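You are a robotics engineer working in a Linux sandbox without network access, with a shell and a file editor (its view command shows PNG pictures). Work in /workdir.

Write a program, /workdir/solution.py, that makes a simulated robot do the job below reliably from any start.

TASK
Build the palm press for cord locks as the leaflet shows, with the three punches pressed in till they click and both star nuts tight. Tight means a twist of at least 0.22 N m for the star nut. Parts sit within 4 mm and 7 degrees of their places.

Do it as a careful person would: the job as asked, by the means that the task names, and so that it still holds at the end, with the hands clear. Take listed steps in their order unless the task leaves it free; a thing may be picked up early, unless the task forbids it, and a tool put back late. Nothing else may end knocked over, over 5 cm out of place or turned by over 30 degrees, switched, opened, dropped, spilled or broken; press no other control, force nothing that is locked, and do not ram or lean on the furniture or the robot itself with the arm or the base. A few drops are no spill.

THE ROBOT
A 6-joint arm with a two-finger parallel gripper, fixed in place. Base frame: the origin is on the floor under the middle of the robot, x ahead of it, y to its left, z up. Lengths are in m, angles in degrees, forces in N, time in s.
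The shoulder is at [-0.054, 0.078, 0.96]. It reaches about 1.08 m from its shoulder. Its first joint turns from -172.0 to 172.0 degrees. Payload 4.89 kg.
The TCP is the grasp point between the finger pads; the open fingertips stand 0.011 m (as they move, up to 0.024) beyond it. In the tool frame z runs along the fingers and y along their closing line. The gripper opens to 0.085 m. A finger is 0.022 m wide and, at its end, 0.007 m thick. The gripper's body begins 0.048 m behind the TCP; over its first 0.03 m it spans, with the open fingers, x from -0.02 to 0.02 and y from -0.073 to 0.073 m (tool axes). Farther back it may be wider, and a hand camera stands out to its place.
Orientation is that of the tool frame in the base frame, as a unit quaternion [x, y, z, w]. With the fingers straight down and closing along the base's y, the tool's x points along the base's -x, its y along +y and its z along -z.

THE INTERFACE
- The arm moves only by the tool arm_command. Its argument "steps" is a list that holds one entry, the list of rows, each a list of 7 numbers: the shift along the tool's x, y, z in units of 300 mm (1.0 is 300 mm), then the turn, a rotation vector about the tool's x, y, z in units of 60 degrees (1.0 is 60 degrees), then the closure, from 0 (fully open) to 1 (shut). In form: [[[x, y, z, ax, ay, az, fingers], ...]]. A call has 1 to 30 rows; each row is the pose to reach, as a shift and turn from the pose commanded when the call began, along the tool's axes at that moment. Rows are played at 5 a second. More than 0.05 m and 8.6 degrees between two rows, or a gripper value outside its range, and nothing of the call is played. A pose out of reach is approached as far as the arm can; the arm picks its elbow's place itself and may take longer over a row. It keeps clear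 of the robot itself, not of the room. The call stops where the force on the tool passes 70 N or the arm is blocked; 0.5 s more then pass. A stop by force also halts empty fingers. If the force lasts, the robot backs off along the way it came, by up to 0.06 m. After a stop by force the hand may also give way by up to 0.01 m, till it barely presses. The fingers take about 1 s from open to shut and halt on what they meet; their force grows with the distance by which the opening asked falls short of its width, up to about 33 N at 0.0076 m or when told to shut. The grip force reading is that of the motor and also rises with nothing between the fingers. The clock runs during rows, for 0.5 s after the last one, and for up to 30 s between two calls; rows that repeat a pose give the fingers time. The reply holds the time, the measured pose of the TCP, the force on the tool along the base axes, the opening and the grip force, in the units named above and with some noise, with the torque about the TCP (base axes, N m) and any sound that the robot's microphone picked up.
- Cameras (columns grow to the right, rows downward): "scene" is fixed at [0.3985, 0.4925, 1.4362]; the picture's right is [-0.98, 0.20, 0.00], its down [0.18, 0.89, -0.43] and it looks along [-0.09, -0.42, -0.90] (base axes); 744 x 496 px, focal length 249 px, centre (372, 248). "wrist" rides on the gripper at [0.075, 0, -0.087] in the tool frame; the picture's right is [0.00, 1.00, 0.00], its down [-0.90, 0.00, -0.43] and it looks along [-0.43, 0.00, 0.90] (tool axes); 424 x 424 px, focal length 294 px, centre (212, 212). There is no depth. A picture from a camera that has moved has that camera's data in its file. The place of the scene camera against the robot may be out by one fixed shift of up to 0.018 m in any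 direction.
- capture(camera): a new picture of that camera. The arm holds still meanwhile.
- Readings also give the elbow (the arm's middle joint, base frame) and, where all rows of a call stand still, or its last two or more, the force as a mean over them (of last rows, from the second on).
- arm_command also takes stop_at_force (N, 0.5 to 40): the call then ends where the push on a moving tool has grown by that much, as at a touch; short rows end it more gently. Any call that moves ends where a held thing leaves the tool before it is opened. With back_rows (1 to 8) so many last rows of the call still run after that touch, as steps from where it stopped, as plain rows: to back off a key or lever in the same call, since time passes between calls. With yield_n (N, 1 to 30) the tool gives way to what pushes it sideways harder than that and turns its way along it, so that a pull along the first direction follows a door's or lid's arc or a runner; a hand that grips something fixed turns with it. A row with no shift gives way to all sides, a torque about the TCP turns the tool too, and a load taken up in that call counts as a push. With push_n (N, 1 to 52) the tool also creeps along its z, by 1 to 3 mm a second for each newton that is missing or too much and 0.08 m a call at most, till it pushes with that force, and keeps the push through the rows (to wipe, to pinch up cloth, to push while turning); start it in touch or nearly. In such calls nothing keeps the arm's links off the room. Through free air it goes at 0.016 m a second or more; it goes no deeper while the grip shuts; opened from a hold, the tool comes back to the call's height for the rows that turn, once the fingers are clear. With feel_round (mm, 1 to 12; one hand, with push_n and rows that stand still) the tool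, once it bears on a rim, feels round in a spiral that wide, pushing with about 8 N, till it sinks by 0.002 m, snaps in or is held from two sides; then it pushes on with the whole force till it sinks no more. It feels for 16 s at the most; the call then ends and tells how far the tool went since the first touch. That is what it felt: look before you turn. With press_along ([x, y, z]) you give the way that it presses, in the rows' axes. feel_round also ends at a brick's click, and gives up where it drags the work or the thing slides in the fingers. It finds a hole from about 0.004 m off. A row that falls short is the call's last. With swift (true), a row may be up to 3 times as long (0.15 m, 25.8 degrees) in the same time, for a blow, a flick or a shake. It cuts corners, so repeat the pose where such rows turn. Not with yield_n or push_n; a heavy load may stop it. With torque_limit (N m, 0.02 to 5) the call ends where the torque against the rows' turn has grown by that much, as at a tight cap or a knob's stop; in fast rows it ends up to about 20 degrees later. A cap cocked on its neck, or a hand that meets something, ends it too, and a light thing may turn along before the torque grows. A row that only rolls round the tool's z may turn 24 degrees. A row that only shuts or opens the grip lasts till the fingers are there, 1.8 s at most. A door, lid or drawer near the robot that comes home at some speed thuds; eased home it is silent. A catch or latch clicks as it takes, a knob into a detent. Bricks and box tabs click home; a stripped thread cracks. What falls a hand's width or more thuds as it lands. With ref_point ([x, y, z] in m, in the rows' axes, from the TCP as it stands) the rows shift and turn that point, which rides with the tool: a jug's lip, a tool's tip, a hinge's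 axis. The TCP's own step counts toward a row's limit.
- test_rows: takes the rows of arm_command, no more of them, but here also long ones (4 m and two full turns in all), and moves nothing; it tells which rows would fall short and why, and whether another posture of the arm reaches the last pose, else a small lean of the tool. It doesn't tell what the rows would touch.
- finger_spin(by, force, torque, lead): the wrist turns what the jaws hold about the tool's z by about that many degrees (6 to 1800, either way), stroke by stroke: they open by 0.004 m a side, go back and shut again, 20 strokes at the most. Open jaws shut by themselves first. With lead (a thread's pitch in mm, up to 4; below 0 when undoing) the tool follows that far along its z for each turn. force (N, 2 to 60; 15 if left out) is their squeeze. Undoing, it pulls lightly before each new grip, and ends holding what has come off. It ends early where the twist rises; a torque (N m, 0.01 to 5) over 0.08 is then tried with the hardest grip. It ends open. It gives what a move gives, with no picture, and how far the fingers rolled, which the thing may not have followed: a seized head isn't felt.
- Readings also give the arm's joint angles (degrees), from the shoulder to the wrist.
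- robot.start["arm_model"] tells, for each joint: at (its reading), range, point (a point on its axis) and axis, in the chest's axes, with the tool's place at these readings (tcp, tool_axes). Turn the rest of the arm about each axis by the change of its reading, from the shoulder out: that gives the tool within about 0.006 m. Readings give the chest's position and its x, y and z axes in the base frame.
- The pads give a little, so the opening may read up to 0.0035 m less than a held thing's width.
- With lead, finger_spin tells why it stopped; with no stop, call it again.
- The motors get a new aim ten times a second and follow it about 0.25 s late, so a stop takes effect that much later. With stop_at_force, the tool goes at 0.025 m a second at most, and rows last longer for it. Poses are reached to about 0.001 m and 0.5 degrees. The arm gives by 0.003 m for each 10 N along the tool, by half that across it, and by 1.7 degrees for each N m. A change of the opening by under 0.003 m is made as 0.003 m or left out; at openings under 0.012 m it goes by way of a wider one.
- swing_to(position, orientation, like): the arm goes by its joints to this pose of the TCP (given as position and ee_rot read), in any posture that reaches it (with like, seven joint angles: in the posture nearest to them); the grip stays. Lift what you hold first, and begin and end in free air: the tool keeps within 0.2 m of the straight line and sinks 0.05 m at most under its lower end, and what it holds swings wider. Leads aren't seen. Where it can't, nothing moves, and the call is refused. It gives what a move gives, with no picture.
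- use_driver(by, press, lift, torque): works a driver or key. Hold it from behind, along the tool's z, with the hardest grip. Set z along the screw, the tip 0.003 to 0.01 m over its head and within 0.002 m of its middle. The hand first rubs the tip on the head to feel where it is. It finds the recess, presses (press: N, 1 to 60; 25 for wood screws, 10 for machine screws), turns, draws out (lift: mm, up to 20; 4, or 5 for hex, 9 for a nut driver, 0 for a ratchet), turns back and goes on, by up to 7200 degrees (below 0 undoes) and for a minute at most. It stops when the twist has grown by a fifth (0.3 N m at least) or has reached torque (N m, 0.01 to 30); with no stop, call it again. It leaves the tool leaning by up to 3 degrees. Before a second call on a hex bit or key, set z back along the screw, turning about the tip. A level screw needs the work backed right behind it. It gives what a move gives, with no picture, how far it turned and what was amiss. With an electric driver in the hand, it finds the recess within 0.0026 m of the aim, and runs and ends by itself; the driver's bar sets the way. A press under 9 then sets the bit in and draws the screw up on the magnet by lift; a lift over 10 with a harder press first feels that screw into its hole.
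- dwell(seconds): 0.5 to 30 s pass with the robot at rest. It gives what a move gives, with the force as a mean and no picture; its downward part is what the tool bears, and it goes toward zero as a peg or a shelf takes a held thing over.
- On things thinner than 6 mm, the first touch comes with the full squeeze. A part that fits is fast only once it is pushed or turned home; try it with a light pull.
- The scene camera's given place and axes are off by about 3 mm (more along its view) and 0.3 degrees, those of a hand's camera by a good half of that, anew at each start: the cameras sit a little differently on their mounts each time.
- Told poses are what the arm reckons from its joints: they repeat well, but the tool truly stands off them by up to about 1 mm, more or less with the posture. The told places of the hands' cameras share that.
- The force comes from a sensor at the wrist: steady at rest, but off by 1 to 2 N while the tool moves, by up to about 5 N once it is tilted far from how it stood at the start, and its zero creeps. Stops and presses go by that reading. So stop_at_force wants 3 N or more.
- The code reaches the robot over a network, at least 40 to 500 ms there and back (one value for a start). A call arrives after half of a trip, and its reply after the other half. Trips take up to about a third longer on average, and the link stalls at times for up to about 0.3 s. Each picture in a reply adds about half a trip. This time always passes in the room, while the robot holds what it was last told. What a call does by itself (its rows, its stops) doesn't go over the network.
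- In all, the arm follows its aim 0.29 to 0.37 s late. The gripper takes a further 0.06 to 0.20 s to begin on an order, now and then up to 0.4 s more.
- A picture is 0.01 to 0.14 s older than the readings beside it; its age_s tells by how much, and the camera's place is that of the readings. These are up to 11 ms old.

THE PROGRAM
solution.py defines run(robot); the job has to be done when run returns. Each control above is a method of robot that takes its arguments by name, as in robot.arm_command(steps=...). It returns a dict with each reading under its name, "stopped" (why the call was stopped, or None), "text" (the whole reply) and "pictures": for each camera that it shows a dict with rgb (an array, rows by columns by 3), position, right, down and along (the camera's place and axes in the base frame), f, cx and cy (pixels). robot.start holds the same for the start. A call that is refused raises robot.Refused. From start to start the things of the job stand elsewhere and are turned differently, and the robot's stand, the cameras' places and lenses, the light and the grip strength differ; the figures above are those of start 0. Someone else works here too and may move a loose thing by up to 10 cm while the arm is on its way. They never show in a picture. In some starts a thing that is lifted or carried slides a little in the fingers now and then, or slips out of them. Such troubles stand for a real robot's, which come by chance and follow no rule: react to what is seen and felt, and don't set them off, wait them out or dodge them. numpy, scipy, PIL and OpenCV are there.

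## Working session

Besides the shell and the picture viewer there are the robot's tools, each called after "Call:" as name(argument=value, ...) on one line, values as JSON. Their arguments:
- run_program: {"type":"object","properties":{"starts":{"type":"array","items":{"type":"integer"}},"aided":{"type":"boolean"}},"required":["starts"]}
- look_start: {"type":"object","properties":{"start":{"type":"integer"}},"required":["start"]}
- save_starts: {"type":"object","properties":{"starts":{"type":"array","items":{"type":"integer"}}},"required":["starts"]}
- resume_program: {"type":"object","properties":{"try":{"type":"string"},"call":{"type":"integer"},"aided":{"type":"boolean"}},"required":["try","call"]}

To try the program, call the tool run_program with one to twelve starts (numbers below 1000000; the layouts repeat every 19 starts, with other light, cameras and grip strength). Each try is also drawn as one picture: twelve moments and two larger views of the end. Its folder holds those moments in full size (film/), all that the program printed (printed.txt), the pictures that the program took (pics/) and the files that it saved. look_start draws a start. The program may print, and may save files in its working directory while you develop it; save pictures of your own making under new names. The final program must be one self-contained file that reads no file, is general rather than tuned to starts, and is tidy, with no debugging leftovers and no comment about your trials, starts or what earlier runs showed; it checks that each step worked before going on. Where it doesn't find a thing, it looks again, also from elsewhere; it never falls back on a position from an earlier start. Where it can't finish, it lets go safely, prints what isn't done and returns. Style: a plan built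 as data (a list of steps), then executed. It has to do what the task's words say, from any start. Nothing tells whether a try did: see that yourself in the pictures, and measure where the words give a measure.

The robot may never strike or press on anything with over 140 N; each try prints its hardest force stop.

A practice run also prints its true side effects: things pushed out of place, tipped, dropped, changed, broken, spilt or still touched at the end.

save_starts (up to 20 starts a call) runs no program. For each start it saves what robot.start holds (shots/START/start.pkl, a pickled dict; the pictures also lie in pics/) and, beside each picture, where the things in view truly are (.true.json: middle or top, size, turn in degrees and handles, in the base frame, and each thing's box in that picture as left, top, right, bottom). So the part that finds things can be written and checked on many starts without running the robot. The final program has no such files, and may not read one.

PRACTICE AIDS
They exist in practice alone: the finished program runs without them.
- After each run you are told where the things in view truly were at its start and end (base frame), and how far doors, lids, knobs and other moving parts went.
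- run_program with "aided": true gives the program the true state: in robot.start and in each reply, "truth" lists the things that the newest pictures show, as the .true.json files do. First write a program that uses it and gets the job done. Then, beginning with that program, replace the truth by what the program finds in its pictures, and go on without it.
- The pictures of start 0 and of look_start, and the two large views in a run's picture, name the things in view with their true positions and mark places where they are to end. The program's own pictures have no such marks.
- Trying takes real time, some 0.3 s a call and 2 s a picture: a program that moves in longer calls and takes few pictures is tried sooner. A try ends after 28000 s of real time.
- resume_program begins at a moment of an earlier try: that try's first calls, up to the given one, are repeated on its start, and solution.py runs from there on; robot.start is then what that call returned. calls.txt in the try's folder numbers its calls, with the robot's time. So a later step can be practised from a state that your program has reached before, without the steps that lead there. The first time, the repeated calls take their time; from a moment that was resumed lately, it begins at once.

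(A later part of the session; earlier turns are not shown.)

View /workdir/view/a.png

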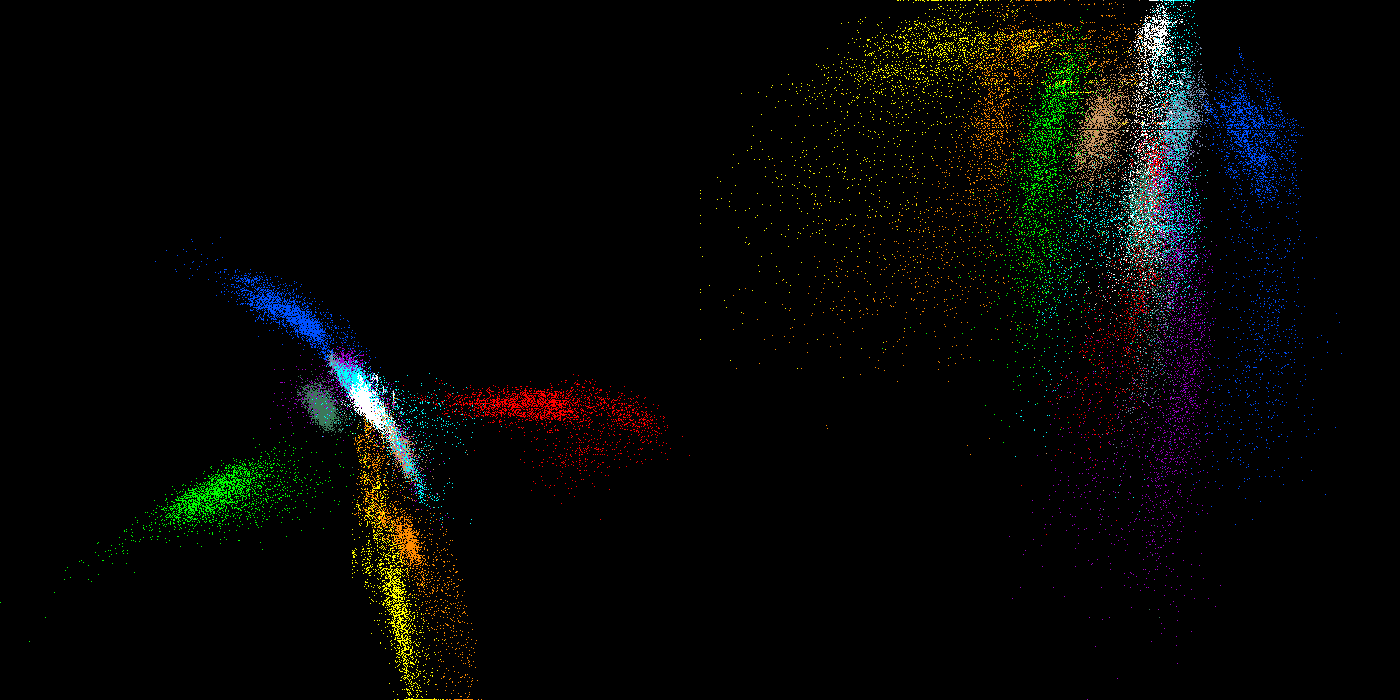

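```bash
cd /workdir && ls -la . src dev view runs | head -120
```

```text
.:
total 48
drwxr-xr-x  9 agent agent 4096 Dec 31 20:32 .
drwxr-xr-x 22 root  root  4096 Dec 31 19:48 ..
drwxr-xr-x  2 agent agent 4096 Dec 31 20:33 dev
drwxr-xr-x  2 agent agent 4096 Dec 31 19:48 pics
drwxr-xr-x 27 agent agent 4096 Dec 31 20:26 runs
drwxr-xr-x 21 agent agent 4096 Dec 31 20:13 shots
-rw-r--r--  1 agent agent 7481 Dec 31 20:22 solution.py
drwxr-xr-x  2 agent agent 4096 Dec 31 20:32 src
drwxr-xr-x  3 agent agent 4096 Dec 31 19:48 start0
drwxr-xr-x  2 agent agent 4096 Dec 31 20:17 view

dev:
total 340480
drwxr-xr-x 2 agent agent     4096 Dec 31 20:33 .
drwxr-xr-x 9 agent agent     4096 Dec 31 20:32 ..
-rw-r--r-- 1 agent agent     7481 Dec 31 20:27 collect1.py
-rw-r--r-- 1 agent agent     4107 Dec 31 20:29 fit22.pkl
-rw-r--r-- 1 agent agent     4029 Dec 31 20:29 fit29.pkl
-rw-r--r-- 1 agent agent     4029 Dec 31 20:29 fit31.pkl
-rw-r--r-- 1 agent agent     3863 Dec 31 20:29 fit33.pkl
-rw-r--r-- 1 agent agent     5057 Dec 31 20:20 k0.py
-rw-r--r-- 1 agent agent     3294 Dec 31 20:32 lab19.pkl
-rw-r--r-- 1 agent agent     3294 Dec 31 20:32 lab20.pkl
-rw-r--r-- 1 agent agent     3458 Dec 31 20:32 lab21.pkl
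-rw-r--r-- 1 agent agent     3294 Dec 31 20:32 lab22.pkl
-rw-r--r-- 1 agent agent     3458 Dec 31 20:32 lab23.pkl
-rw-r--r-- 1 agent agent     3294 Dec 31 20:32 lab24.pkl
-rw-r--r-- 1 agent agent     3458 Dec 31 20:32 lab25.pkl
-rw-r--r-- 1 agent agent     3458 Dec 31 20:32 lab26.pkl
-rw-r--r-- 1 agent agent     3294 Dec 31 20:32 lab27.pkl
-rw-r--r-- 1 agent agent     3294 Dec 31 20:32 lab28.pkl
-rw-r--r-- 1 agent agent     3294 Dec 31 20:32 lab29.pkl
-rw-r--r-- 1 agent agent     3294 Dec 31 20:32 lab30.pkl
-rw-r--r-- 1 agent agent     3294 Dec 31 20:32 lab31.pkl
-rw-r--r-- 1 agent agent     3294 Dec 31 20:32 lab32.pkl
-rw-r--r-- 1 agent agent     3294 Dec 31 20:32 lab33.pkl
-rw-r--r-- 1 agent agent     3294 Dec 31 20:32 lab34.pkl
-rw-r--r-- 1 agent agent     3294 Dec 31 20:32 lab35.pkl
-rw-r--r-- 1 agent agent     3294 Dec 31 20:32 lab36.pkl
-rw-r--r-- 1 agent agent     3294 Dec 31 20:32 lab37.pkl
-rw-r--r-- 1 agent agent     1533 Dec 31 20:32 label.py
-rw-r--r-- 1 agent agent     2166 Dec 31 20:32 labmask.py
-rw-r--r-- 1 agent agent     1930 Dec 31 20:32 lib.py
-rw-r--r-- 1 agent agent     1581 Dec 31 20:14 lib0.py
-rw-r--r-- 1 agent agent 18340521 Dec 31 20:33 mask19.pkl
-rw-r--r-- 1 agent agent 18340521 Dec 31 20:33 mask20.pkl
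-rw-r--r-- 1 agent agent 18340521 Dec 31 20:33 mask21.pkl
-rw-r--r-- 1 agent agent 18340521 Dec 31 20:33 mask22.pkl
-rw-r--r-- 1 agent agent 18340521 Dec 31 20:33 mask23.pkl
-rw-r--r-- 1 agent agent 18340521 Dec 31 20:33 mask24.pkl
-rw-r--r-- 1 agent agent 18340521 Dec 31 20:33 mask25.pkl
-rw-r--r-- 1 agent agent 18340521 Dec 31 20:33 mask26.pkl
-rw-r--r-- 1 agent agent 18340521 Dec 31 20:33 mask27.pkl
-rw-r--r-- 1 agent agent 18340521 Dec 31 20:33 mask28.pkl
-rw-r--r-- 1 agent agent 18340521 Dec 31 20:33 mask29.pkl
-rw-r--r-- 1 agent agent 18340521 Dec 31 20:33 mask30.pkl
-rw-r--r-- 1 agent agent 18340521 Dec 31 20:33 mask31.pkl
-rw-r--r-- 1 agent agent 18340521 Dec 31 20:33 mask32.pkl
-rw-r--r-- 1 agent agent 18340521 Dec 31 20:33 mask33.pkl
-rw-r--r-- 1 agent agent 18340521 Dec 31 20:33 mask34.pkl
-rw-r--r-- 1 agent agent 18340521 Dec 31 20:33 mask35.pkl
-rw-r--r-- 1 agent agent 18340521 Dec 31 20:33 mask36.pkl
-rw-r--r-- 1 agent agent 18340521 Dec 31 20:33 mask37.pkl
-rw-r--r-- 1 agent agent     9808 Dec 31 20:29 measure.py
-rw-r--r-- 1 agent agent      799 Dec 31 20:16 u.py

runs:
total 108
drwxr-xr-x 27 agent agent 4096 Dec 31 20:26 .
drwxr-xr-x  9 agent agent 4096 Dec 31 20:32 ..
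drwxr-xr-x  3 agent agent 4096 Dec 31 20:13 002_start1
drwxr-xr-x  4 agent agent 4096 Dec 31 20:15 003_start10
drwxr-xr-x  4 agent agent 4096 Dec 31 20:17 004_start10
drwxr-xr-x  4 agent agent 4096 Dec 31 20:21 005_start10
drwxr-xr-x  4 agent agent 4096 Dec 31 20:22 006_start19
drwxr-xr-x  4 agent agent 4096 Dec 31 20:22 006_start20
drwxr-xr-x  4 agent agent 4096 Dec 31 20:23 007_start19
drwxr-xr-x  4 agent agent 4096 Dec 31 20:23 007_start20
drwxr-xr-x  4 agent agent 4096 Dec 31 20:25 008_start21
drwxr-xr-x  4 agent agent 4096 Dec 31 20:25 008_start22
drwxr-xr-x  4 agent agent 4096 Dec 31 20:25 008_start23
drwxr-xr-x  4 agent agent 4096 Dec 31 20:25 008_start24
drwxr-xr-x  4 agent agent 4096 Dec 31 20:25 008_start25
drwxr-xr-x  4 agent agent 4096 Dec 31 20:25 008_start26
drwxr-xr-x  4 agent agent 4096 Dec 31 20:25 008_start27
drwxr-xr-x  4 agent agent 4096 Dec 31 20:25 008_start28
drwxr-xr-x  4 agent agent 4096 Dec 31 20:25 008_start29
drwxr-xr-x  4 agent agent 4096 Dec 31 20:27 009_start30
drwxr-xr-x  4 agent agent 4096 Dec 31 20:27 009_start31
drwxr-xr-x  4 agent agent 4096 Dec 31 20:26 009_start32
drwxr-xr-x  4 agent agent 4096 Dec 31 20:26 009_start33
drwxr-xr-x  4 agent agent 4096 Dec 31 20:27 009_start34
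drwxr-xr-x  4 agent agent 4096 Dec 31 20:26 009_start35
drwxr-xr-x  4 agent agent 4096 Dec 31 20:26 009_start36
drwxr-xr-x  4 agent agent 4096 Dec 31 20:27 009_start37

src:
total 36
drwxr-xr-x 2 agent agent  4096 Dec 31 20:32 .
drwxr-xr-x 9 agent agent  4096 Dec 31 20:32 ..
-rw-r--r-- 1 agent agent   440 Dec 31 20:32 00_head.py
-rw-r--r-- 1 agent agent 11665 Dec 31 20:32 10_geometry.py
-rw-r--r-- 1 agent agent  2917 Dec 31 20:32 20_camera.py
-rw-r--r-- 1 agent agent  7654 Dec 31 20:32 30_fit.py

view:
total 15056
drwxr-xr-x 2 agent agent    4096 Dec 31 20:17 .
drwxr-xr-x 9 agent agent    4096 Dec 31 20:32 ..
-rw-r--r-- 1 agent agent  108897 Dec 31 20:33 a.png
-rw-r--r-- 1 agent agent 4370897 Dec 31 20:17 b.png
-rw-r--r-- 1 agent agent 3382319 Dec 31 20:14 m0.png
-rw-r--r-- 1 agent agent 3389594 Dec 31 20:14 m1.png
-rw-r--r-- 1 agent agent 3500620 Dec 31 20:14 m2.png
-rw-r--r-- 1 agent agent  646933 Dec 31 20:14 m3.png
```

```bash
cd /workdir && cat src/00_head.py src/10_geometry.py src/20_camera.py src/30_fit.py
```

```text
"""Builds the palm press for cord locks in the order of its leaflet.

Lengths are in millimetres and poses are 4 x 4 matrices in the robot's base frame.
"""
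import functools
import itertools
from dataclasses import dataclass, field

import cv2
import numpy as np
from scipy import ndimage
from scipy.spatial.transform import Rotation

PAINTS = ('wood', 'table', 'grey', 'white', 'yellow', 'green', 'brass', 'black', 'steel', 'red', 'blue')


# ---------------------------------------------------------------- geometry

X, Y, Z = np.eye(3)


def unit(v):
    return v / np.maximum(np.linalg.norm(v, axis=-1, keepdims=True), 1e-9)


def angle(a, b):
    """The angle between two directions, in degrees."""
    return np.degrees(np.arccos(np.clip((unit(a) * unit(b)).sum(-1), -1, 1)))


def spun(rotvec):
    rotvec = np.asarray(rotvec, float)
    return Rotation.from_rotvec(rotvec.reshape(-1, 3)).as_matrix().reshape(rotvec.shape + (3,))


def turn(axis, degrees):
    return spun(np.radians(degrees)[..., None] * unit(np.asarray(axis, float)))


def pose(R=np.eye(3), p=(0, 0, 0)):
    R, p = np.asarray(R, float), np.asarray(p, float)
    T = np.zeros(np.broadcast_shapes(R.shape[:-2], p.shape[:-1]) + (4, 4))
    T[..., :3, :3], T[..., :3, 3], T[..., 3, 3] = R, p, 1
    return T


def shifted(T, by):
    return pose(T[..., :3, :3], T[..., :3, 3] + by)


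def inverse(T):
    back = np.swapaxes(T[..., :3, :3], -1, -2)
    return pose(back, -(back @ T[..., :3, 3:])[..., 0])


def carry(T, points):
    """Points (..., n, 3) of a frame, as seen from outside it."""
    return points @ np.swapaxes(T[..., :3, :3], -1, -2) + T[..., None, :3, 3]


def swing(a, b):
    """The least rotation that takes direction a to direction b."""
    axis = np.cross(a, b)
    return turn(axis if np.linalg.norm(axis) > 1e-6 else np.cross(a, X + Y / 3), angle(a, b))


def between(A, B, share):
    """Poses on the straight way from A to B."""
    share = np.asarray(share, float)[..., None]
    rotvec = Rotation.from_matrix(A[:3, :3].T @ B[:3, :3]).as_rotvec()
    return pose(A[:3, :3] @ spun(rotvec * share), A[:3, 3] + (B[:3, 3] - A[:3, 3]) * share)


def outside(*gaps):
    """Joins the signed gaps along square axes into one signed distance."""
    beyond = np.sqrt(sum(np.maximum(g, 0) ** 2 for g in gaps))
    return beyond + np.minimum(functools.reduce(np.maximum, gaps), 0)


def spread(low, high, step, least=1):
    """Evenly spread values, each in the middle of its share of the range."""
    n = max(least, int(round((high - low) / step)))
    return low + (high - low) * (np.arange(n) + .5) / n


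class Shape:
    """A solid about its z axis, made of simple pieces, less its bores.

    cones: (x, r0, z0, r1, z1, paint); bores: (x, r, z0, z1); slab: (half x, half y, z0, z1);
    star: (mean r, lobe, z0, z1); dome: (r, z0, height).
    """

    def __init__(self, paint, cones=(), bores=(), slab=None, star=None, dome=None):
        self.cones, self.bores, self.slab, self.star, self.dome = cones, bores, slab, star, dome
        skin, normals, paints = (np.concatenate(column) for column in zip(*self._faces(paint)))
        self.bottom, self.top = skin[:, 2].min(), skin[:, 2].max()
        self.reach = np.linalg.norm(skin, axis=1).max()
        bare = (self.distance(skin + .4 * normals) > 0) & (self.distance(skin - .4 * normals) < 0)
        self.skin, self.normals, self.paints = skin[bare], normals[bare], paints[bare]
        self.creases, self.crease_steps = (np.concatenate(column) for column in zip(*self._creases()))
        self.sight = np.r_[0, np.geomspace(.8, min(2 * self.reach, 60), 8)].astype(np.float32)

    def _star(self, bearing):
        return self.star[0] + self.star[1] * np.cos(6 * bearing)

    def distance(self, P, solid=False):
        x, y, z = P[..., 0], P[..., 1], P[..., 2]
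        radii = {at: np.sqrt((x - at) ** 2 + y * y) for at in {0} | {c[0] for c in (*self.cones, *self.bores)}}
        pieces = [outside(radii[at] - (r0 if r0 == r1 else r0 + (r1 - r0) * np.clip((z - z0) / (z1 - z0), 0, 1)),
                          np.maximum(z0 - z, z - z1)) for at, r0, z0, r1, z1, _ in self.cones]
        if self.slab:
            a, b, z0, z1 = self.slab
            pieces.append(outside(abs(x) - a, abs(y) - b, np.maximum(z0 - z, z - z1)))
        if self.star:
            rim = self.star[0] + self.star[1] if solid else self._star(np.arctan2(y, x))
            pieces.append(outside(radii[0] - rim, np.maximum(self.star[2] - z, z - self.star[3])))
        if self.dome:
            r, z0, height = self.dome
            pieces.append(np.maximum((np.hypot(radii[0] / r, (z - z0) / height) - 1) * height, z0 - z))
        d = functools.reduce(np.minimum, pieces)
        for at, r, z0, z1 in () if solid else self.bores:
            floor = z - z0 if z0 > self.bottom + .1 else r
            d = np.maximum(d, np.minimum(r - radii[at], floor))
        return d

    def _faces(self, paint):
        """Points, normals and paints that cover the surface evenly."""
        step = 5. if self.slab else 2.6
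        faces = []

        def ring(at, r, z, outward, upward, colour):
            a = spread(0, 2 * np.pi, step / np.mean(r(np.arange(9.)) if callable(r) else r), 3)
            spoke = np.c_[np.cos(a), np.sin(a), 0 * a]
            points = spoke * (r(a)[:, None] if callable(r) else r) + [at, 0, z]
            faces.append((points, unit(spoke * outward + Z * upward), np.full(len(a), PAINTS.index(colour))))

        for at, r0, z0, r1, z1, colour in self.cones:
            for z in spread(z0, z1, step):
                ring(at, r0 + (r1 - r0) * (z - z0) / (z1 - z0), z, 1, 0, colour)
            for r, z, side in ((r0, z0, -1), (r1, z1, 1)):
                for inner in spread(0, r, step):
                    ring(at, inner, z, 0, side, colour)
        if self.star:
            for z in spread(*self.star[2:], step):
                ring(0, self._star, z, 1, 0, paint)
            for z, side in zip(self.star[2:], (-1, 1)):
                for inner in spread(0, self.star[0] - 1, step):
                    ring(0, inner, z, 0, side, paint)
        if self.dome:
            r, z0, height = self.dome
            for a in np.arccos(spread(0, 1, step / r) ** .7):
                ring(0, r * np.cos(a), z0 + height * np.sin(a), np.cos(a) / r, np.sin(a) / height, paint)
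        if self.slab:
            a, b, z0, z1 = self.slab
            spans = [(-a, a), (-b, b), (z0, z1)]
            for axis, side in itertools.product(range(3), range(2)):
                lines = [[span[side]] if k == axis else spread(*span, step) for k, span in enumerate(spans)]
                points = np.array(list(itertools.product(*lines)))
                normals = np.tile(np.eye(3)[axis] * (2 * side - 1), (len(points), 1))
                faces.append((points, normals, np.full(len(points), PAINTS.index(paint))))
        return faces

    def _creases(self):
        """Points on the sharp edges, each with the step along its edge that it stands for."""
        ends = [(at, r, z) for at, r0, z0, r1, z1, _ in self.cones for r, z in ((r0, z0), (r1, z1))]
        ends += [(0, *self.dome[:2])] if self.dome else []
        rims = [end for end in ends if ends.count(end) == 1]
        rims += [(at, r, z) for at, r, z0, z1 in self.bores for z in (z0, z1)]
        loops = []
        for at, r, z in rims:
            a = spread(0, 2 * np.pi, 2.6 / r, 12)
            loops.append(np.c_[at + r * np.cos(a), r * np.sin(a), 0 * a + z])
        for z in self.star[2:] if self.star else ():
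            a = spread(0, 2 * np.pi, np.pi / 30)
            loops.append(np.c_[self._star(a) * np.cos(a), self._star(a) * np.sin(a), 0 * a + z])
        edges = [(p, (np.roll(p, -1, 0) - np.roll(p, 1, 0)) / 2) for p in loops]
        if self.slab:
            a, b, z0, z1 = self.slab
            for z, side in itertools.product((z0, z1), (-1, 1)):
                for along, half, middle in ((X, a, [0, side * b, z]), (Y, b, [side * a, 0, z])):
                    t = spread(-half, half, 5)
                    edges.append((middle + t[:, None] * along, np.tile(along * (t[1] - t[0]), (len(t), 1))))
        return edges

    def outline(self, eyes):
        """The edges that show from each of the eyes (h, 3): points, steps along them, which are in sight."""
        count = len(eyes)
        points = [np.broadcast_to(self.creases, (count,) + self.creases.shape)]
        steps = [np.broadcast_to(self.crease_steps, points[0].shape)]
        real = [np.ones(points[0].shape[:2], bool)]
        for at, r0, z0, r1, z1, _ in self.cones:
            e = eyes - X * at
            graze = (r0 + (r1 - r0) * (e[:, 2] - z0) / (z1 - z0)) / np.hypot(e[:, 0], e[:, 1] + 1e-9)
            share = spread(0, 1, (4.5 if self.slab else 2.6) / (z1 - z0), 2)[:, None]
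            for side in (1, -1):
                a = np.arctan2(e[:, 1], e[:, 0]) + side * np.arccos(np.clip(graze, -1, 1))
                spoke = np.c_[np.cos(a), np.sin(a), 0 * a][:, None]
                run = spoke * (r1 - r0) + Z * (z1 - z0)
                points.append(spoke * r0 + [at, 0, z0] + run * share)
                steps.append(np.broadcast_to(run / len(share), points[-1].shape))
                real.append(np.repeat(abs(graze[:, None]) < .9, len(share), 1))
        if self.dome:
            r, z0, height = self.dome
            scale = np.array([r, r, height])
            e = unit((eyes - Z * z0) / scale)[:, None]
            a = spread(-np.pi / 2, np.pi / 2, np.pi / 20)[:, None]
            level = unit(np.cross(Z, e + 1e-6))
            crest = np.cross(e, level)
            points.append((crest * np.cos(a) + level * np.sin(a)) * scale + Z * z0)
            steps.append((level * np.cos(a) - crest * np.sin(a)) * scale * np.pi / 20)
            real.append(np.ones((count, len(a)), bool))
        points = np.concatenate(points, 1)
        return points, np.concatenate(steps, 1), np.concatenate(real, 1) & self.in_sight(points, eyes)

    def in_sight(self, points, eyes):
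        toward = unit(eyes[:, None] - points).astype(np.float32)
        probes = points.astype(np.float32)[:, :, None] + toward[:, :, None] * self.sight[:, None]
        return self.distance(probes).min(-1) > -.25


def drum(r, z0, z1, paint, at=0):
    return at, r, z0, r, z1, paint


def holes(z0, z1, *places):
    """Bores at each (x, r) and at its mirror image."""
    return [(at, r, z0, z1) for x, r in places for at in sorted({-x, x})]


POST, NEST = 78, 40
PLATE_TOP, POCKET_FLOOR, SHOULDER, STUD_TOP = 18.6, 10.6, 119, 142
BOARD_THICKNESS = 8.8

# Each part has its origin in its middle and its z pointing up as it is built in. The origin of the base,
# the board and the rack lies on the board's top, and x runs along the row of posts.
SHAPES = {
    'cup': Shape('white', [drum(14, -11, 11, 'white')], [(0, 8.2, -5, 11)]),
    'collar': Shape('yellow', [drum(14.5, -5.3, 5.3, 'yellow')], [(0, 7.5, -5.3, 5.3)]),
    'spring': Shape('green', [drum(12.2, -17, 17, 'green')], [(0, 8.6, -17, 17)]),
    'bush': Shape('brass', [drum(13.5, -.3, 9.7, 'brass'), drum(9.7, -9.7, -.3, 'brass')], [(0, 7.5, -9.7, 9.7)]),
    'punch': Shape('black', [drum(10.1, 6, 16, 'black'), drum(5.7, -10, 6, 'steel'), (0, 4.4, -16, 5.7, -10, 'steel')]),
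    'nut': Shape('black', [drum(10, -8, -3, 'black')], [(0, 4, -8, 8)], star=(16.5, 1.8, -3, 8)),
    'rod': Shape('red', [drum(19, 22.5, 34, 'red'), drum(5.7, -43.5, 22.5, 'steel')], dome=(19, 34, 9.5)),
    'ram': Shape('red', (), holes(-5.8, 5.8, (0, 6.2), (NEST, 6.2), (POST, 10.2)), slab=(98, 19, -5.8, 5.8)),
    'bridge': Shape('blue', (), holes(-5.8, 5.8, (0, 6.5), (POST, 4.5)), slab=(98, 15, -5.8, 5.8)),
    'base': Shape('grey', [drum(r, z0, z1, 'steel', at) for at in (-POST, POST)
                           for r, z0, z1 in ((6.9, PLATE_TOP, SHOULDER), (3.9, SHOULDER, STUD_TOP))],
                  holes(POCKET_FLOOR, PLATE_TOP, (0, 14.4), (NEST, 14.4)), slab=(100, 45, 3.4, PLATE_TOP)),
    'rack': Shape('wood', (), holes(0, 16, (25, 6.5), (75, 6.5)), slab=(100, 20, 0, 16)),
    'board': Shape('wood', slab=(350, 135, -BOARD_THICKNESS, 0)),
}


# ---------------------------------------------------------------- the hand and its camera

FULL_OPENING = 85.
FINGER_HALF_WIDTH = 11.


def fingertip(opening):
    """How far the fingertips stand beyond the TCP: they ride on swinging links."""
    return np.sqrt(57.1 ** 2 - (opening / 2 - 4.9) ** 2) - 32


def finger_boxes(opening):
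    """Boxes (low corner, high corner) in the tool frame around the finger on the +y side."""
    inner, tip, w = opening / 2, fingertip(opening), FINGER_HALF_WIDTH
    return [((-w, inner, tip - 14), (w, inner + 8, tip)),
            ((-w, inner, tip - 38), (w, inner + 14, tip - 14)),
            ((-14, inner + 4, tip - 50), (14, inner + 26, tip - 38)),
            ((-19.5, max(inner - 3, 0), tip - 68), (19.5, inner + 32, tip - 50)),
            ((-19.5, 0, -107), (19.5, max(inner + 32, 66), max(tip - 68, -48)))]


class View:
    """One picture of the hand's camera."""

    def __init__(self, picture, tool, opening, mount):
        self.told = pose(np.c_[picture['right'], picture['down'], picture['along']],
                         1000 * np.asarray(picture['position']))
        self.tool, self.mount = tool, mount
        self.f, self.centre = picture['f'], np.array([picture['cx'], picture['cy']]) - .5
        self.rgb = cv2.GaussianBlur(np.asarray(picture['rgb'], np.float32), (0, 0), .6)
        self.image = 255 * (self.rgb / 255) ** .7
        self.whole = np.pad(np.ones(np.array(self.rgb.shape[:2]) - 6, np.float32), 3)
        self.past_hand = self.whole.copy()
        for box, side in itertools.product(finger_boxes(opening), (1, -1)):
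            corners = np.array(list(itertools.product(*zip(*box)))) * [1, side, 1]
            hull = cv2.convexHull(np.round(self.project(carry(tool, corners))).astype(np.int32))
            cv2.fillConvexPoly(self.past_hand, hull, 0)
        self.past_hand = cv2.erode(self.past_hand, np.ones((13, 13)), borderValue=1)
        self.paint = paint_odds(self.rgb, self.past_hand)

    @property
    def frame(self):
        """The camera's pose, with the error of its mount taken out."""
        return self.told @ self.mount

    @property
    def eye(self):
        return self.frame[:3, 3]

    def project(self, points):
        frame = self.frame
        q = (points - frame[:3, 3]) @ frame[:3, :3]
        return q[..., :2] * self.f / np.maximum(q[..., 2:], 5) + self.centre

    def read(self, layer, pixels):
        """A layer's values at the pixels, zero outside the picture."""
        flat = pixels.astype(np.float32).reshape(-1, 2)
        rows = np.concatenate([flat, np.zeros((-len(flat) % 256, 2), np.float32)]).reshape(-1, 256, 2)
        values = cv2.remap(layer, rows, None, cv2.INTER_LINEAR)
        return values.reshape(-1, *layer.shape[2:])[:len(flat)].reshape(pixels.shape[:-1] + layer.shape[2:])

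    def shows(self, points):
        return self.read(self.past_hand, self.project(points)) > .5


# ---------------------------------------------------------------- fitting shapes to pictures

class Sighting:
    """The outline of a shape at several poses, and the edges that lie near it in one view.

    Edges behind the screens, which are (shape, pose) pairs, are left out. A held part is in front of the fingers.
    """

    def __init__(self, shape, poses, view, screens=(), held=False):
        self.shape, self.view = shape, view
        self.eyes = carry(inverse(poses), view.eye[None])[:, 0]
        self.points, self.steps, self.shown = shape.outline(self.eyes)
        self.usable, self.screens = view.whole if held else view.past_hand, screens
        self.shown &= self.unscreened(carry(poses, self.points))

    def unscreened(self, points):
        view = self.view
        clear = view.read(self.usable, view.project(points)) > .5
        middle = points.mean((0, 1))
        size = np.linalg.norm(points - middle, axis=-1).max()
        for shape, T in self.screens:
            line = middle + unit(view.eye - middle) * np.arange(0, 150, 6)[:, None]
            near = shape.distance(carry(inverse(T), line)) < size + 4
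            if near.any():
                depths = np.arange(max(6 * near.argmax() - 6, 2), 150 - 6 * near[::-1].argmax() + 6, 4.)
                probes = points[:, :, None] + unit(view.eye - points)[:, :, None] * depths[:, None]
                clear &= shape.distance(carry(inverse(T), probes).astype(np.float32)).min(-1) > -.2
        return clear

    def match(self, poses, reach):
        """Finds the best edge within reach (mm) across each outline point."""
        view, frame = self.view, self.view.frame
        self.world = carry(poses, self.points)
        q = (self.world - frame[:3, 3]) @ frame[:3, :3]
        q[..., 2] = np.maximum(q[..., 2], 5)
        pixels = view.project(self.world)
        run = view.project(carry(poses, self.points + .1 * self.steps)) - pixels
        normal = unit(run)[..., ::-1] * [1, -1]
        self.scale = view.f / np.median(q[..., 2])
        self.length = self.shown * np.linalg.norm(run, axis=-1) * 10 / self.scale
        self.reach = max(reach * self.scale, 1.5)
        stride = max(.5, self.reach / 8)
        offsets = stride * np.arange(-np.ceil(self.reach / stride) - 2, np.ceil(self.reach / stride) + 3)
        seen = self.length > 0
        profile = view.read(view.image, pixels[seen][:, None] + normal[seen][:, None] * offsets[:, None])
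        rise = np.sqrt(((profile[:, 2:] - profile[:, :-2]) ** 2).sum(-1)) / max(1, 2 * stride) ** .5
        before, here, after = rise[:, :-2], rise[:, 1:-1], rise[:, 2:]
        merit = ((here >= before) & (here > after)) * np.minimum(here, 30) * np.exp(
            -1.5 * (offsets[2:-2] / self.reach) ** 2)
        at = np.arange(len(merit)), merit.argmax(1)
        apex = .5 * (before[at] - after[at]) / np.minimum(before[at] - 2 * here[at] + after[at], -1e-6)
        self.miss, self.strength = np.zeros(seen.shape), np.zeros(seen.shape)
        self.miss[seen] = offsets[2:-2][at[1]] + stride * np.clip(apex, -.5, .5)
        self.strength[seen] = np.clip((here[at] - 3.5) / 12, 0, 1) * (merit[at] > 0)
        pull = np.concatenate([normal, -(normal * q[..., :2]).sum(-1, keepdims=True) / q[..., 2:]], -1)
        self.pull = (pull * view.f / q[..., 2:]) @ frame[:3, :3].T
        self.weight = self.length * self.strength / (1 + (self.miss / (.45 * self.reach)) ** 2) ** 2 / 2.6
        return self

    def slopes(self, pivots):
        """How each miss changes with a shift, and with a turn about the pivots."""
        return np.concatenate([self.pull, np.cross(self.world - pivots[..., None, :], self.pull)], -1)

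    def agreement(self):
        """The length of outline that lies on an edge, and the length in sight."""
        width = max(.7, .45 * self.scale)
        return (self.length * self.strength * np.exp(-.5 * (self.miss / width) ** 2)).sum(1), self.length.sum(1)

    def colouring(self, poses):
        """The area of skin that has the right paint, and the area in sight."""
        shape, view = self.shape, self.view
        keep = slice(None, None, max(1, len(shape.skin) // 160) | 1)
        skin = np.broadcast_to(shape.skin[keep], (len(poses),) + shape.skin[keep].shape)
        facing = (unit(self.eyes[:, None] - skin) * shape.normals[keep]).sum(-1)
        world = carry(poses, skin)
        area = np.maximum(facing - .15, 0) * shape.in_sight(skin, self.eyes) * self.unscreened(world)
        odds, pixels = np.zeros(area.shape), view.project(world)
        for paint in set(shape.paints):
            which = shape.paints[keep] == paint
            odds[:, which] = view.read(view.paint[paint], pixels[:, which])
        return (area * odds).sum(1), area.sum(1)


def nudged(poses, step):
    return pose(spun(step[..., 3:]) @ poses[..., :3, :3], poses[..., :3, 3] + step[..., :3])


def refine(shape, poses, views, reaches, stiffness=None, **options):
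    """Moves each pose till the shape's outline lies on the views' edges. Stiffness (6 x 6) ties it to its start."""
    moved = np.zeros((len(poses), 6))
    stiffness = np.zeros((6, 6)) if stiffness is None else stiffness
    damping = np.diag([.3, .3, .3, 60, 60, 60])
    for count, reach in enumerate(reaches):
        if count % 2 == 0:
            sightings = [Sighting(shape, poses, view, **options) for view in views]
        normal, drive = stiffness + damping, -moved @ stiffness
        for s in sightings:
            slopes = s.match(poses, reach).slopes(poses[:, :3, 3])
            weighted = np.swapaxes(slopes * s.weight[..., None], 1, 2)
            normal, drive = normal + weighted @ slopes, drive + (weighted @ s.miss[..., None])[..., 0]
        step = np.linalg.solve(normal, drive[..., None])[..., 0]
        poses, moved = nudged(poses, step), moved + step
    return poses


def judge(shape, poses, views, **options):
    """For each pose, the share of its outline that lies on edges and the share of its skin in the right paint."""
    sightings = [Sighting(shape, poses, view, **options).match(poses, 1) for view in views]
    on_edge, length = sum(np.array(s.agreement()) for s in sightings)
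    painted, area = sum(np.array(s.colouring(poses)) for s in sightings)
    return on_edge / (length + 10), painted / (area + 1)


def calibrate(things, views, mount, reaches=(3, 2, 1.5, 1, 1, 1)):
    """Fits the camera's mount along with the things [shape, pose], changing both in place."""
    error = np.r_[mount[:3, 3], Rotation.from_matrix(mount[:3, :3]).as_rotvec()]
    prior = np.diag([.5] * 3 + [1e5] * 3)
    for reach in reaches:
        size = 6 * len(things) + 6
        normal, drive = np.diag(np.tile([.3, .3, .3, 60, 60, 60], len(things) + 1)), np.zeros(size)
        normal[-6:, -6:] += prior
        drive[-6:] -= prior @ error
        for (k, (shape, T)), view in itertools.product(enumerate(things), views):
            if view.shows(carry(T, shape.creases[::8])).mean() > .25:
                s = Sighting(shape, T[None], view).match(T[None], reach)
                by_camera = (s.slopes(view.eye)[0].reshape(-1, 2, 3) @ view.frame[:3, :3]).reshape(-1, 6)
                slopes = np.c_[s.slopes(T[:3, 3])[0], -by_camera]
                columns = np.r_[6 * k:6 * k + 6, size - 6:size]
                normal[np.ix_(columns, columns)] += slopes.T @ (slopes * s.weight[0, :, None])
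                drive[columns] += slopes.T @ (s.weight[0] * s.miss[0])
        step = np.linalg.solve(normal, drive).reshape(-1, 6)
        for (_, T), own in zip(things, step):
            T[:] = nudged(T, own)
        error += step[-1]
        mount[:] = pose(spun(error[3:]), error[:3])
```

```bash
cd /workdir && cat dev/k0.py dev/lib.py dev/u.py
```

```text
import numpy as np, cv2, time, pickle
from scipy.spatial.transform import Rotation
X_, Y_, Z_ = np.eye(3)
DOWN = np.array([[-1., 0, 0], [0, 1, 0], [0, 0, -1]])
CAM = np.array([0.075, 0, -0.087])
def unit(v): return v / np.maximum(np.linalg.norm(v, axis=-1, keepdims=True), 1e-12)
def turn(axis, deg): return Rotation.from_rotvec(np.radians(deg) * unit(np.asarray(axis, float))).as_matrix()
def pose(R, p):
    T = np.eye(4); T[:3, :3] = R; T[:3, 3] = p
    return T
class Kin:
    def __init__(self, start):
        m = start['arm_model']; pt = np.array(m['point']); ax = np.array(m['axis'])
        self.origin = np.array(start['chest position']) + pt[0]
        flat = lambda v: np.linalg.norm(v - (v @ ax[1]) * ax[1])
        self.upper, self.fore = flat(pt[3] - pt[1]), flat(pt[4] - pt[3])
        self.side = (pt[5] - pt[0]) @ ax[1]
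        self.link = (pt[5] - pt[6]) @ ax[5]
        self.hand = (np.array(m['tcp']) - pt[5]) @ ax[6]
        self.limits = np.radians(np.array(m['range'])[[0, 1, 3, 4, 5, 6]])
    def solve(self, T):
        T = np.asarray(T); x, z = T[..., :3, 0], T[..., :3, 2]
        w = T[..., :3, 3] - self.hand * z - self.origin
        q1 = np.arctan2(w[..., 1], w[..., 0]) - np.arcsin(np.clip(self.side / np.hypot(w[..., 0], w[..., 1]), -1, 1))
        out = np.stack([np.cos(q1), np.sin(q1), 0 * q1], -1); across = np.cross(Z_, out)
        a = unit(np.cross(across, z)); w1 = w + self.link * a
        r, h = (w1 * out).sum(-1), w1[..., 2]
        c = (r * r + h * h - self.upper ** 2 - self.fore ** 2) / (2 * self.upper * self.fore)
        q3 = np.arccos(np.clip(c, -1, 1))
        q2 = np.arctan2(r, h) - np.arctan2(self.fore * np.sin(q3), self.upper + self.fore * np.cos(q3))
        q4 = q2 + q3 + np.arctan2(-a[..., 2], -(a * out).sum(-1))
        q5 = np.arccos((z * across).sum(-1))
        q6 = np.arctan2((np.cross(a, x) * z).sum(-1), (a * x).sum(-1))
        q = np.stack([q1, q2, q3, q4, q5, q6], -1)
        m = np.radians([3, 3, 14, 5, 5, 6])
        return q, ((q > self.limits[:, 0] + m) & (q < self.limits[:, 1] - m)).all(-1)
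    def forward(self, q):
        q1, q2, q3, q4, q5, q6 = (np.asarray(q)[..., i, None] for i in range(6))
        out = np.cos(q1) * X_ + np.sin(q1) * Y_; across = np.cross(Z_, out)
        lean = lambda t: np.sin(t) * out + np.cos(t) * Z_
        a = -lean(q2 + q3 - q4 + np.pi / 2)
        z = np.cos(q5) * across + np.sin(q5) * np.cross(a, across)
        x = np.cos(q6) * a + np.sin(q6) * np.cross(z, a)
        p = self.origin + self.upper * lean(q2) + self.fore * lean(q2 + q3) + self.side * across - self.link * a + self.hand * z
        T = np.zeros(p.shape[:-1] + (4, 4)); T[..., 3, 3] = 1
        T[..., :3, 0], T[..., :3, 1], T[..., :3, 2], T[..., :3, 3] = x, np.cross(z, x), z, p
        return T
class Arm:
    def __init__(s, robot):
        s.r = robot; s.kin = Kin(robot.start); s.g = 0.; s.note(robot.start)
    def note(s, r):
        s.last = r; s.T = pose(Rotation.from_quat(r['ee_rot']).as_matrix(), r['position']); return r
    def play(s, Ts, g=None, **kw):
        if g is not None: s.g = g
        while len(Ts):
            D = np.linalg.inv(s.T) @ np.array(Ts[:30]); w = Rotation.from_matrix(D[:, :3, :3]).as_rotvec()
            n = len(D); big = np.nonzero(np.linalg.norm(w, axis=1) > 2.9)[0]
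            if len(big): n = big[0]
            rows = np.c_[D[:n, :3, 3] / .3, np.degrees(w[:n]) / 60, np.full(n, s.g)]
            s.note(s.r.arm_command(steps=[rows.tolist()], **kw)); Ts = Ts[n:]
            if s.last['stopped']: print('stopped', s.last['stopped']); break
        return s.last
    def line(s, T, g=None, step=.045, hold=0, **kw):
        w = Rotation.from_matrix(s.T[:3, :3].T @ T[:3, :3]).as_rotvec(); d = T[:3, 3] - s.T[:3, 3]
        n = max(1, int(np.ceil(max(np.linalg.norm(d) / step, np.degrees(np.linalg.norm(w)) / 8))))
        Ts = [pose(s.T[:3, :3] @ Rotation.from_rotvec(w * i / n).as_matrix(), s.T[:3, 3] + d * i / n) for i in range(1, n + 1)]
        return s.play(Ts + [T] * hold, g, **kw)
    def joint(s, T, hold=1):
        q0, _ = s.kin.solve(s.T); q1, ok = s.kin.solve(T); assert ok, np.degrees(q1)
        for n in range(1, 200):
            f = np.linspace(0, 1, n + 1)[:, None]
            Ts = s.kin.forward(q0 + (q1 - q0) * f)
            z = s.T[2, 3] + (T[2, 3] - s.T[2, 3]) * f[:, 0]; Ts[:, 2, 3] = np.maximum(Ts[:, 2, 3], z)
            D = np.linalg.inv(Ts[:-1]) @ Ts[1:]
            if np.linalg.norm(D[:, :3, 3], axis=1).max() < .046 and Rotation.from_matrix(D[:, :3, :3]).magnitude().max() < np.radians(8): break
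        return s.play(list(Ts[1:]) + [T] * hold)
def view(target, dist, roll, tilt, lean=0., aim=8.):
    """tool pose: camera looks at target; roll about vertical; tool pitched by tilt about its y, leaning outward by lean"""
    target = np.array(target, float); out = unit(target * [1, 1, 0])
    R = turn(np.cross(out, Z_), lean) @ turn(Z_, roll) @ turn(-Y_, tilt) @ DOWN
    a = np.radians(25.4 - aim)
    return pose(R, target - dist * R @ np.array([-np.sin(a), 0, np.cos(a)]) - R @ CAM)
import glob, pickle, json, sys, time, os
for _f in sorted(glob.glob('/workdir/src/*.py')): exec(compile(open(_f).read(),_f,'exec'))
sys.path.insert(0,'/workdir/dev')
from u import load, sheet
np.set_printoptions(suppress=True,precision=2,linewidth=170)
NAME={'nest cup':'cup','stop collar':'collar','die spring':'spring','guide bush':'bush','punch':'punch','star nut':'nut','red ram bar':'ram','blue bridge':'bridge','push rod':'rod','press base':'base'}
BASE={0:(680,300),1:(780,300),2:(630,300),3:(730,200),4:(630,250),5:(680,250),6:(680,300),7:(730,200),8:(680,300),9:(630,250),10:(630,250),11:(580,300),12:(680,250),13:(730,300),14:(730,300),15:(580,250),16:(730,200),17:(630,300),18:(730,250)}
if 'paint_odds' not in globals():
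    def paint_odds(rgb,m): return np.ones((len(PAINTS),)+rgb.shape[:2],np.float32)
def dataset(s,mount=None):
    d=sorted(glob.glob(f'/workdir/runs/00[7-9]_start{s}'))[-1]; log=pickle.load(open(d+'/log.pkl','rb'))
    f=[x for x in sorted(glob.glob(d+'/pics/*wrist.png')) if '/000_' not in x]; truth={}; views=[]; mount=np.eye(4) if mount is None else mount
    for l,x in zip(log,f):
        r=l['reading']; views.append(View(load(x),pose(Rotation.from_quat(r['ee_rot']).as_matrix(),np.array(r['position'])*1000),r['opening']*1000,mount))
        for t in l['truth']: truth[(t['name'],tuple(t['centre']))]=t
    return views,list(truth.values()),mount
def overlay(v,things,P=None,h=40,s=320,held=False):
    u0,v0=v.project(np.array(P,float)) if P is not None else (212,212); k=s/(2*h)
    im=cv2.warpAffine(v.rgb,np.array([[1/k,0,u0-h],[0,1/k,v0-h]]),(s,s),flags=cv2.INTER_CUBIC|cv2.WARP_INVERSE_MAP).clip(0,255).astype(np.uint8)
    for kd,T in things:
        g=Sighting(SHAPES[kd],T[None],v,held=held)
        for a in (v.project(carry(T,g.points[0][g.shown[0]]))-[u0-h,v0-h])*k:
            if abs(a).max()<2000: cv2.circle(im,(int(a[0]*4),int(a[1]*4)),3,(255,0,255),-1,16,2)
    return im
import json, numpy as np, cv2, glob, os
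def load(path):
    path=path.replace('.png','').replace('.json','')
    p={k:(np.array(v) if isinstance(v,list) else v) for k,v in json.load(open(path+'.json')).items()}
    p['rgb']=cv2.imread(path+'.png')[:,:,::-1].copy(); return p
def ray(p,u,v): return p['along']+p['right']*(u-p['cx'])/p['f']+p['down']*(v-p['cy'])/p['f']
def hit(p,u,v,z):
    r=ray(p,u,v); return p['position']+r*(z-p['position'][2])/r[2]
def proj(p,X):
    d=np.asarray(X)-p['position']; z=d@p['along']
    return np.stack([p['cx']+p['f']*(d@p['right'])/z,p['cy']+p['f']*(d@p['down'])/z],-1)
def sheet(ims,cols,path):
    ims=list(ims)
    while len(ims)%cols: ims.append(ims[0]*0)
    cv2.imwrite(path,np.vstack([np.hstack(ims[i:i+cols]) for i in range(0,len(ims),cols)])[:,:,::-1])
```

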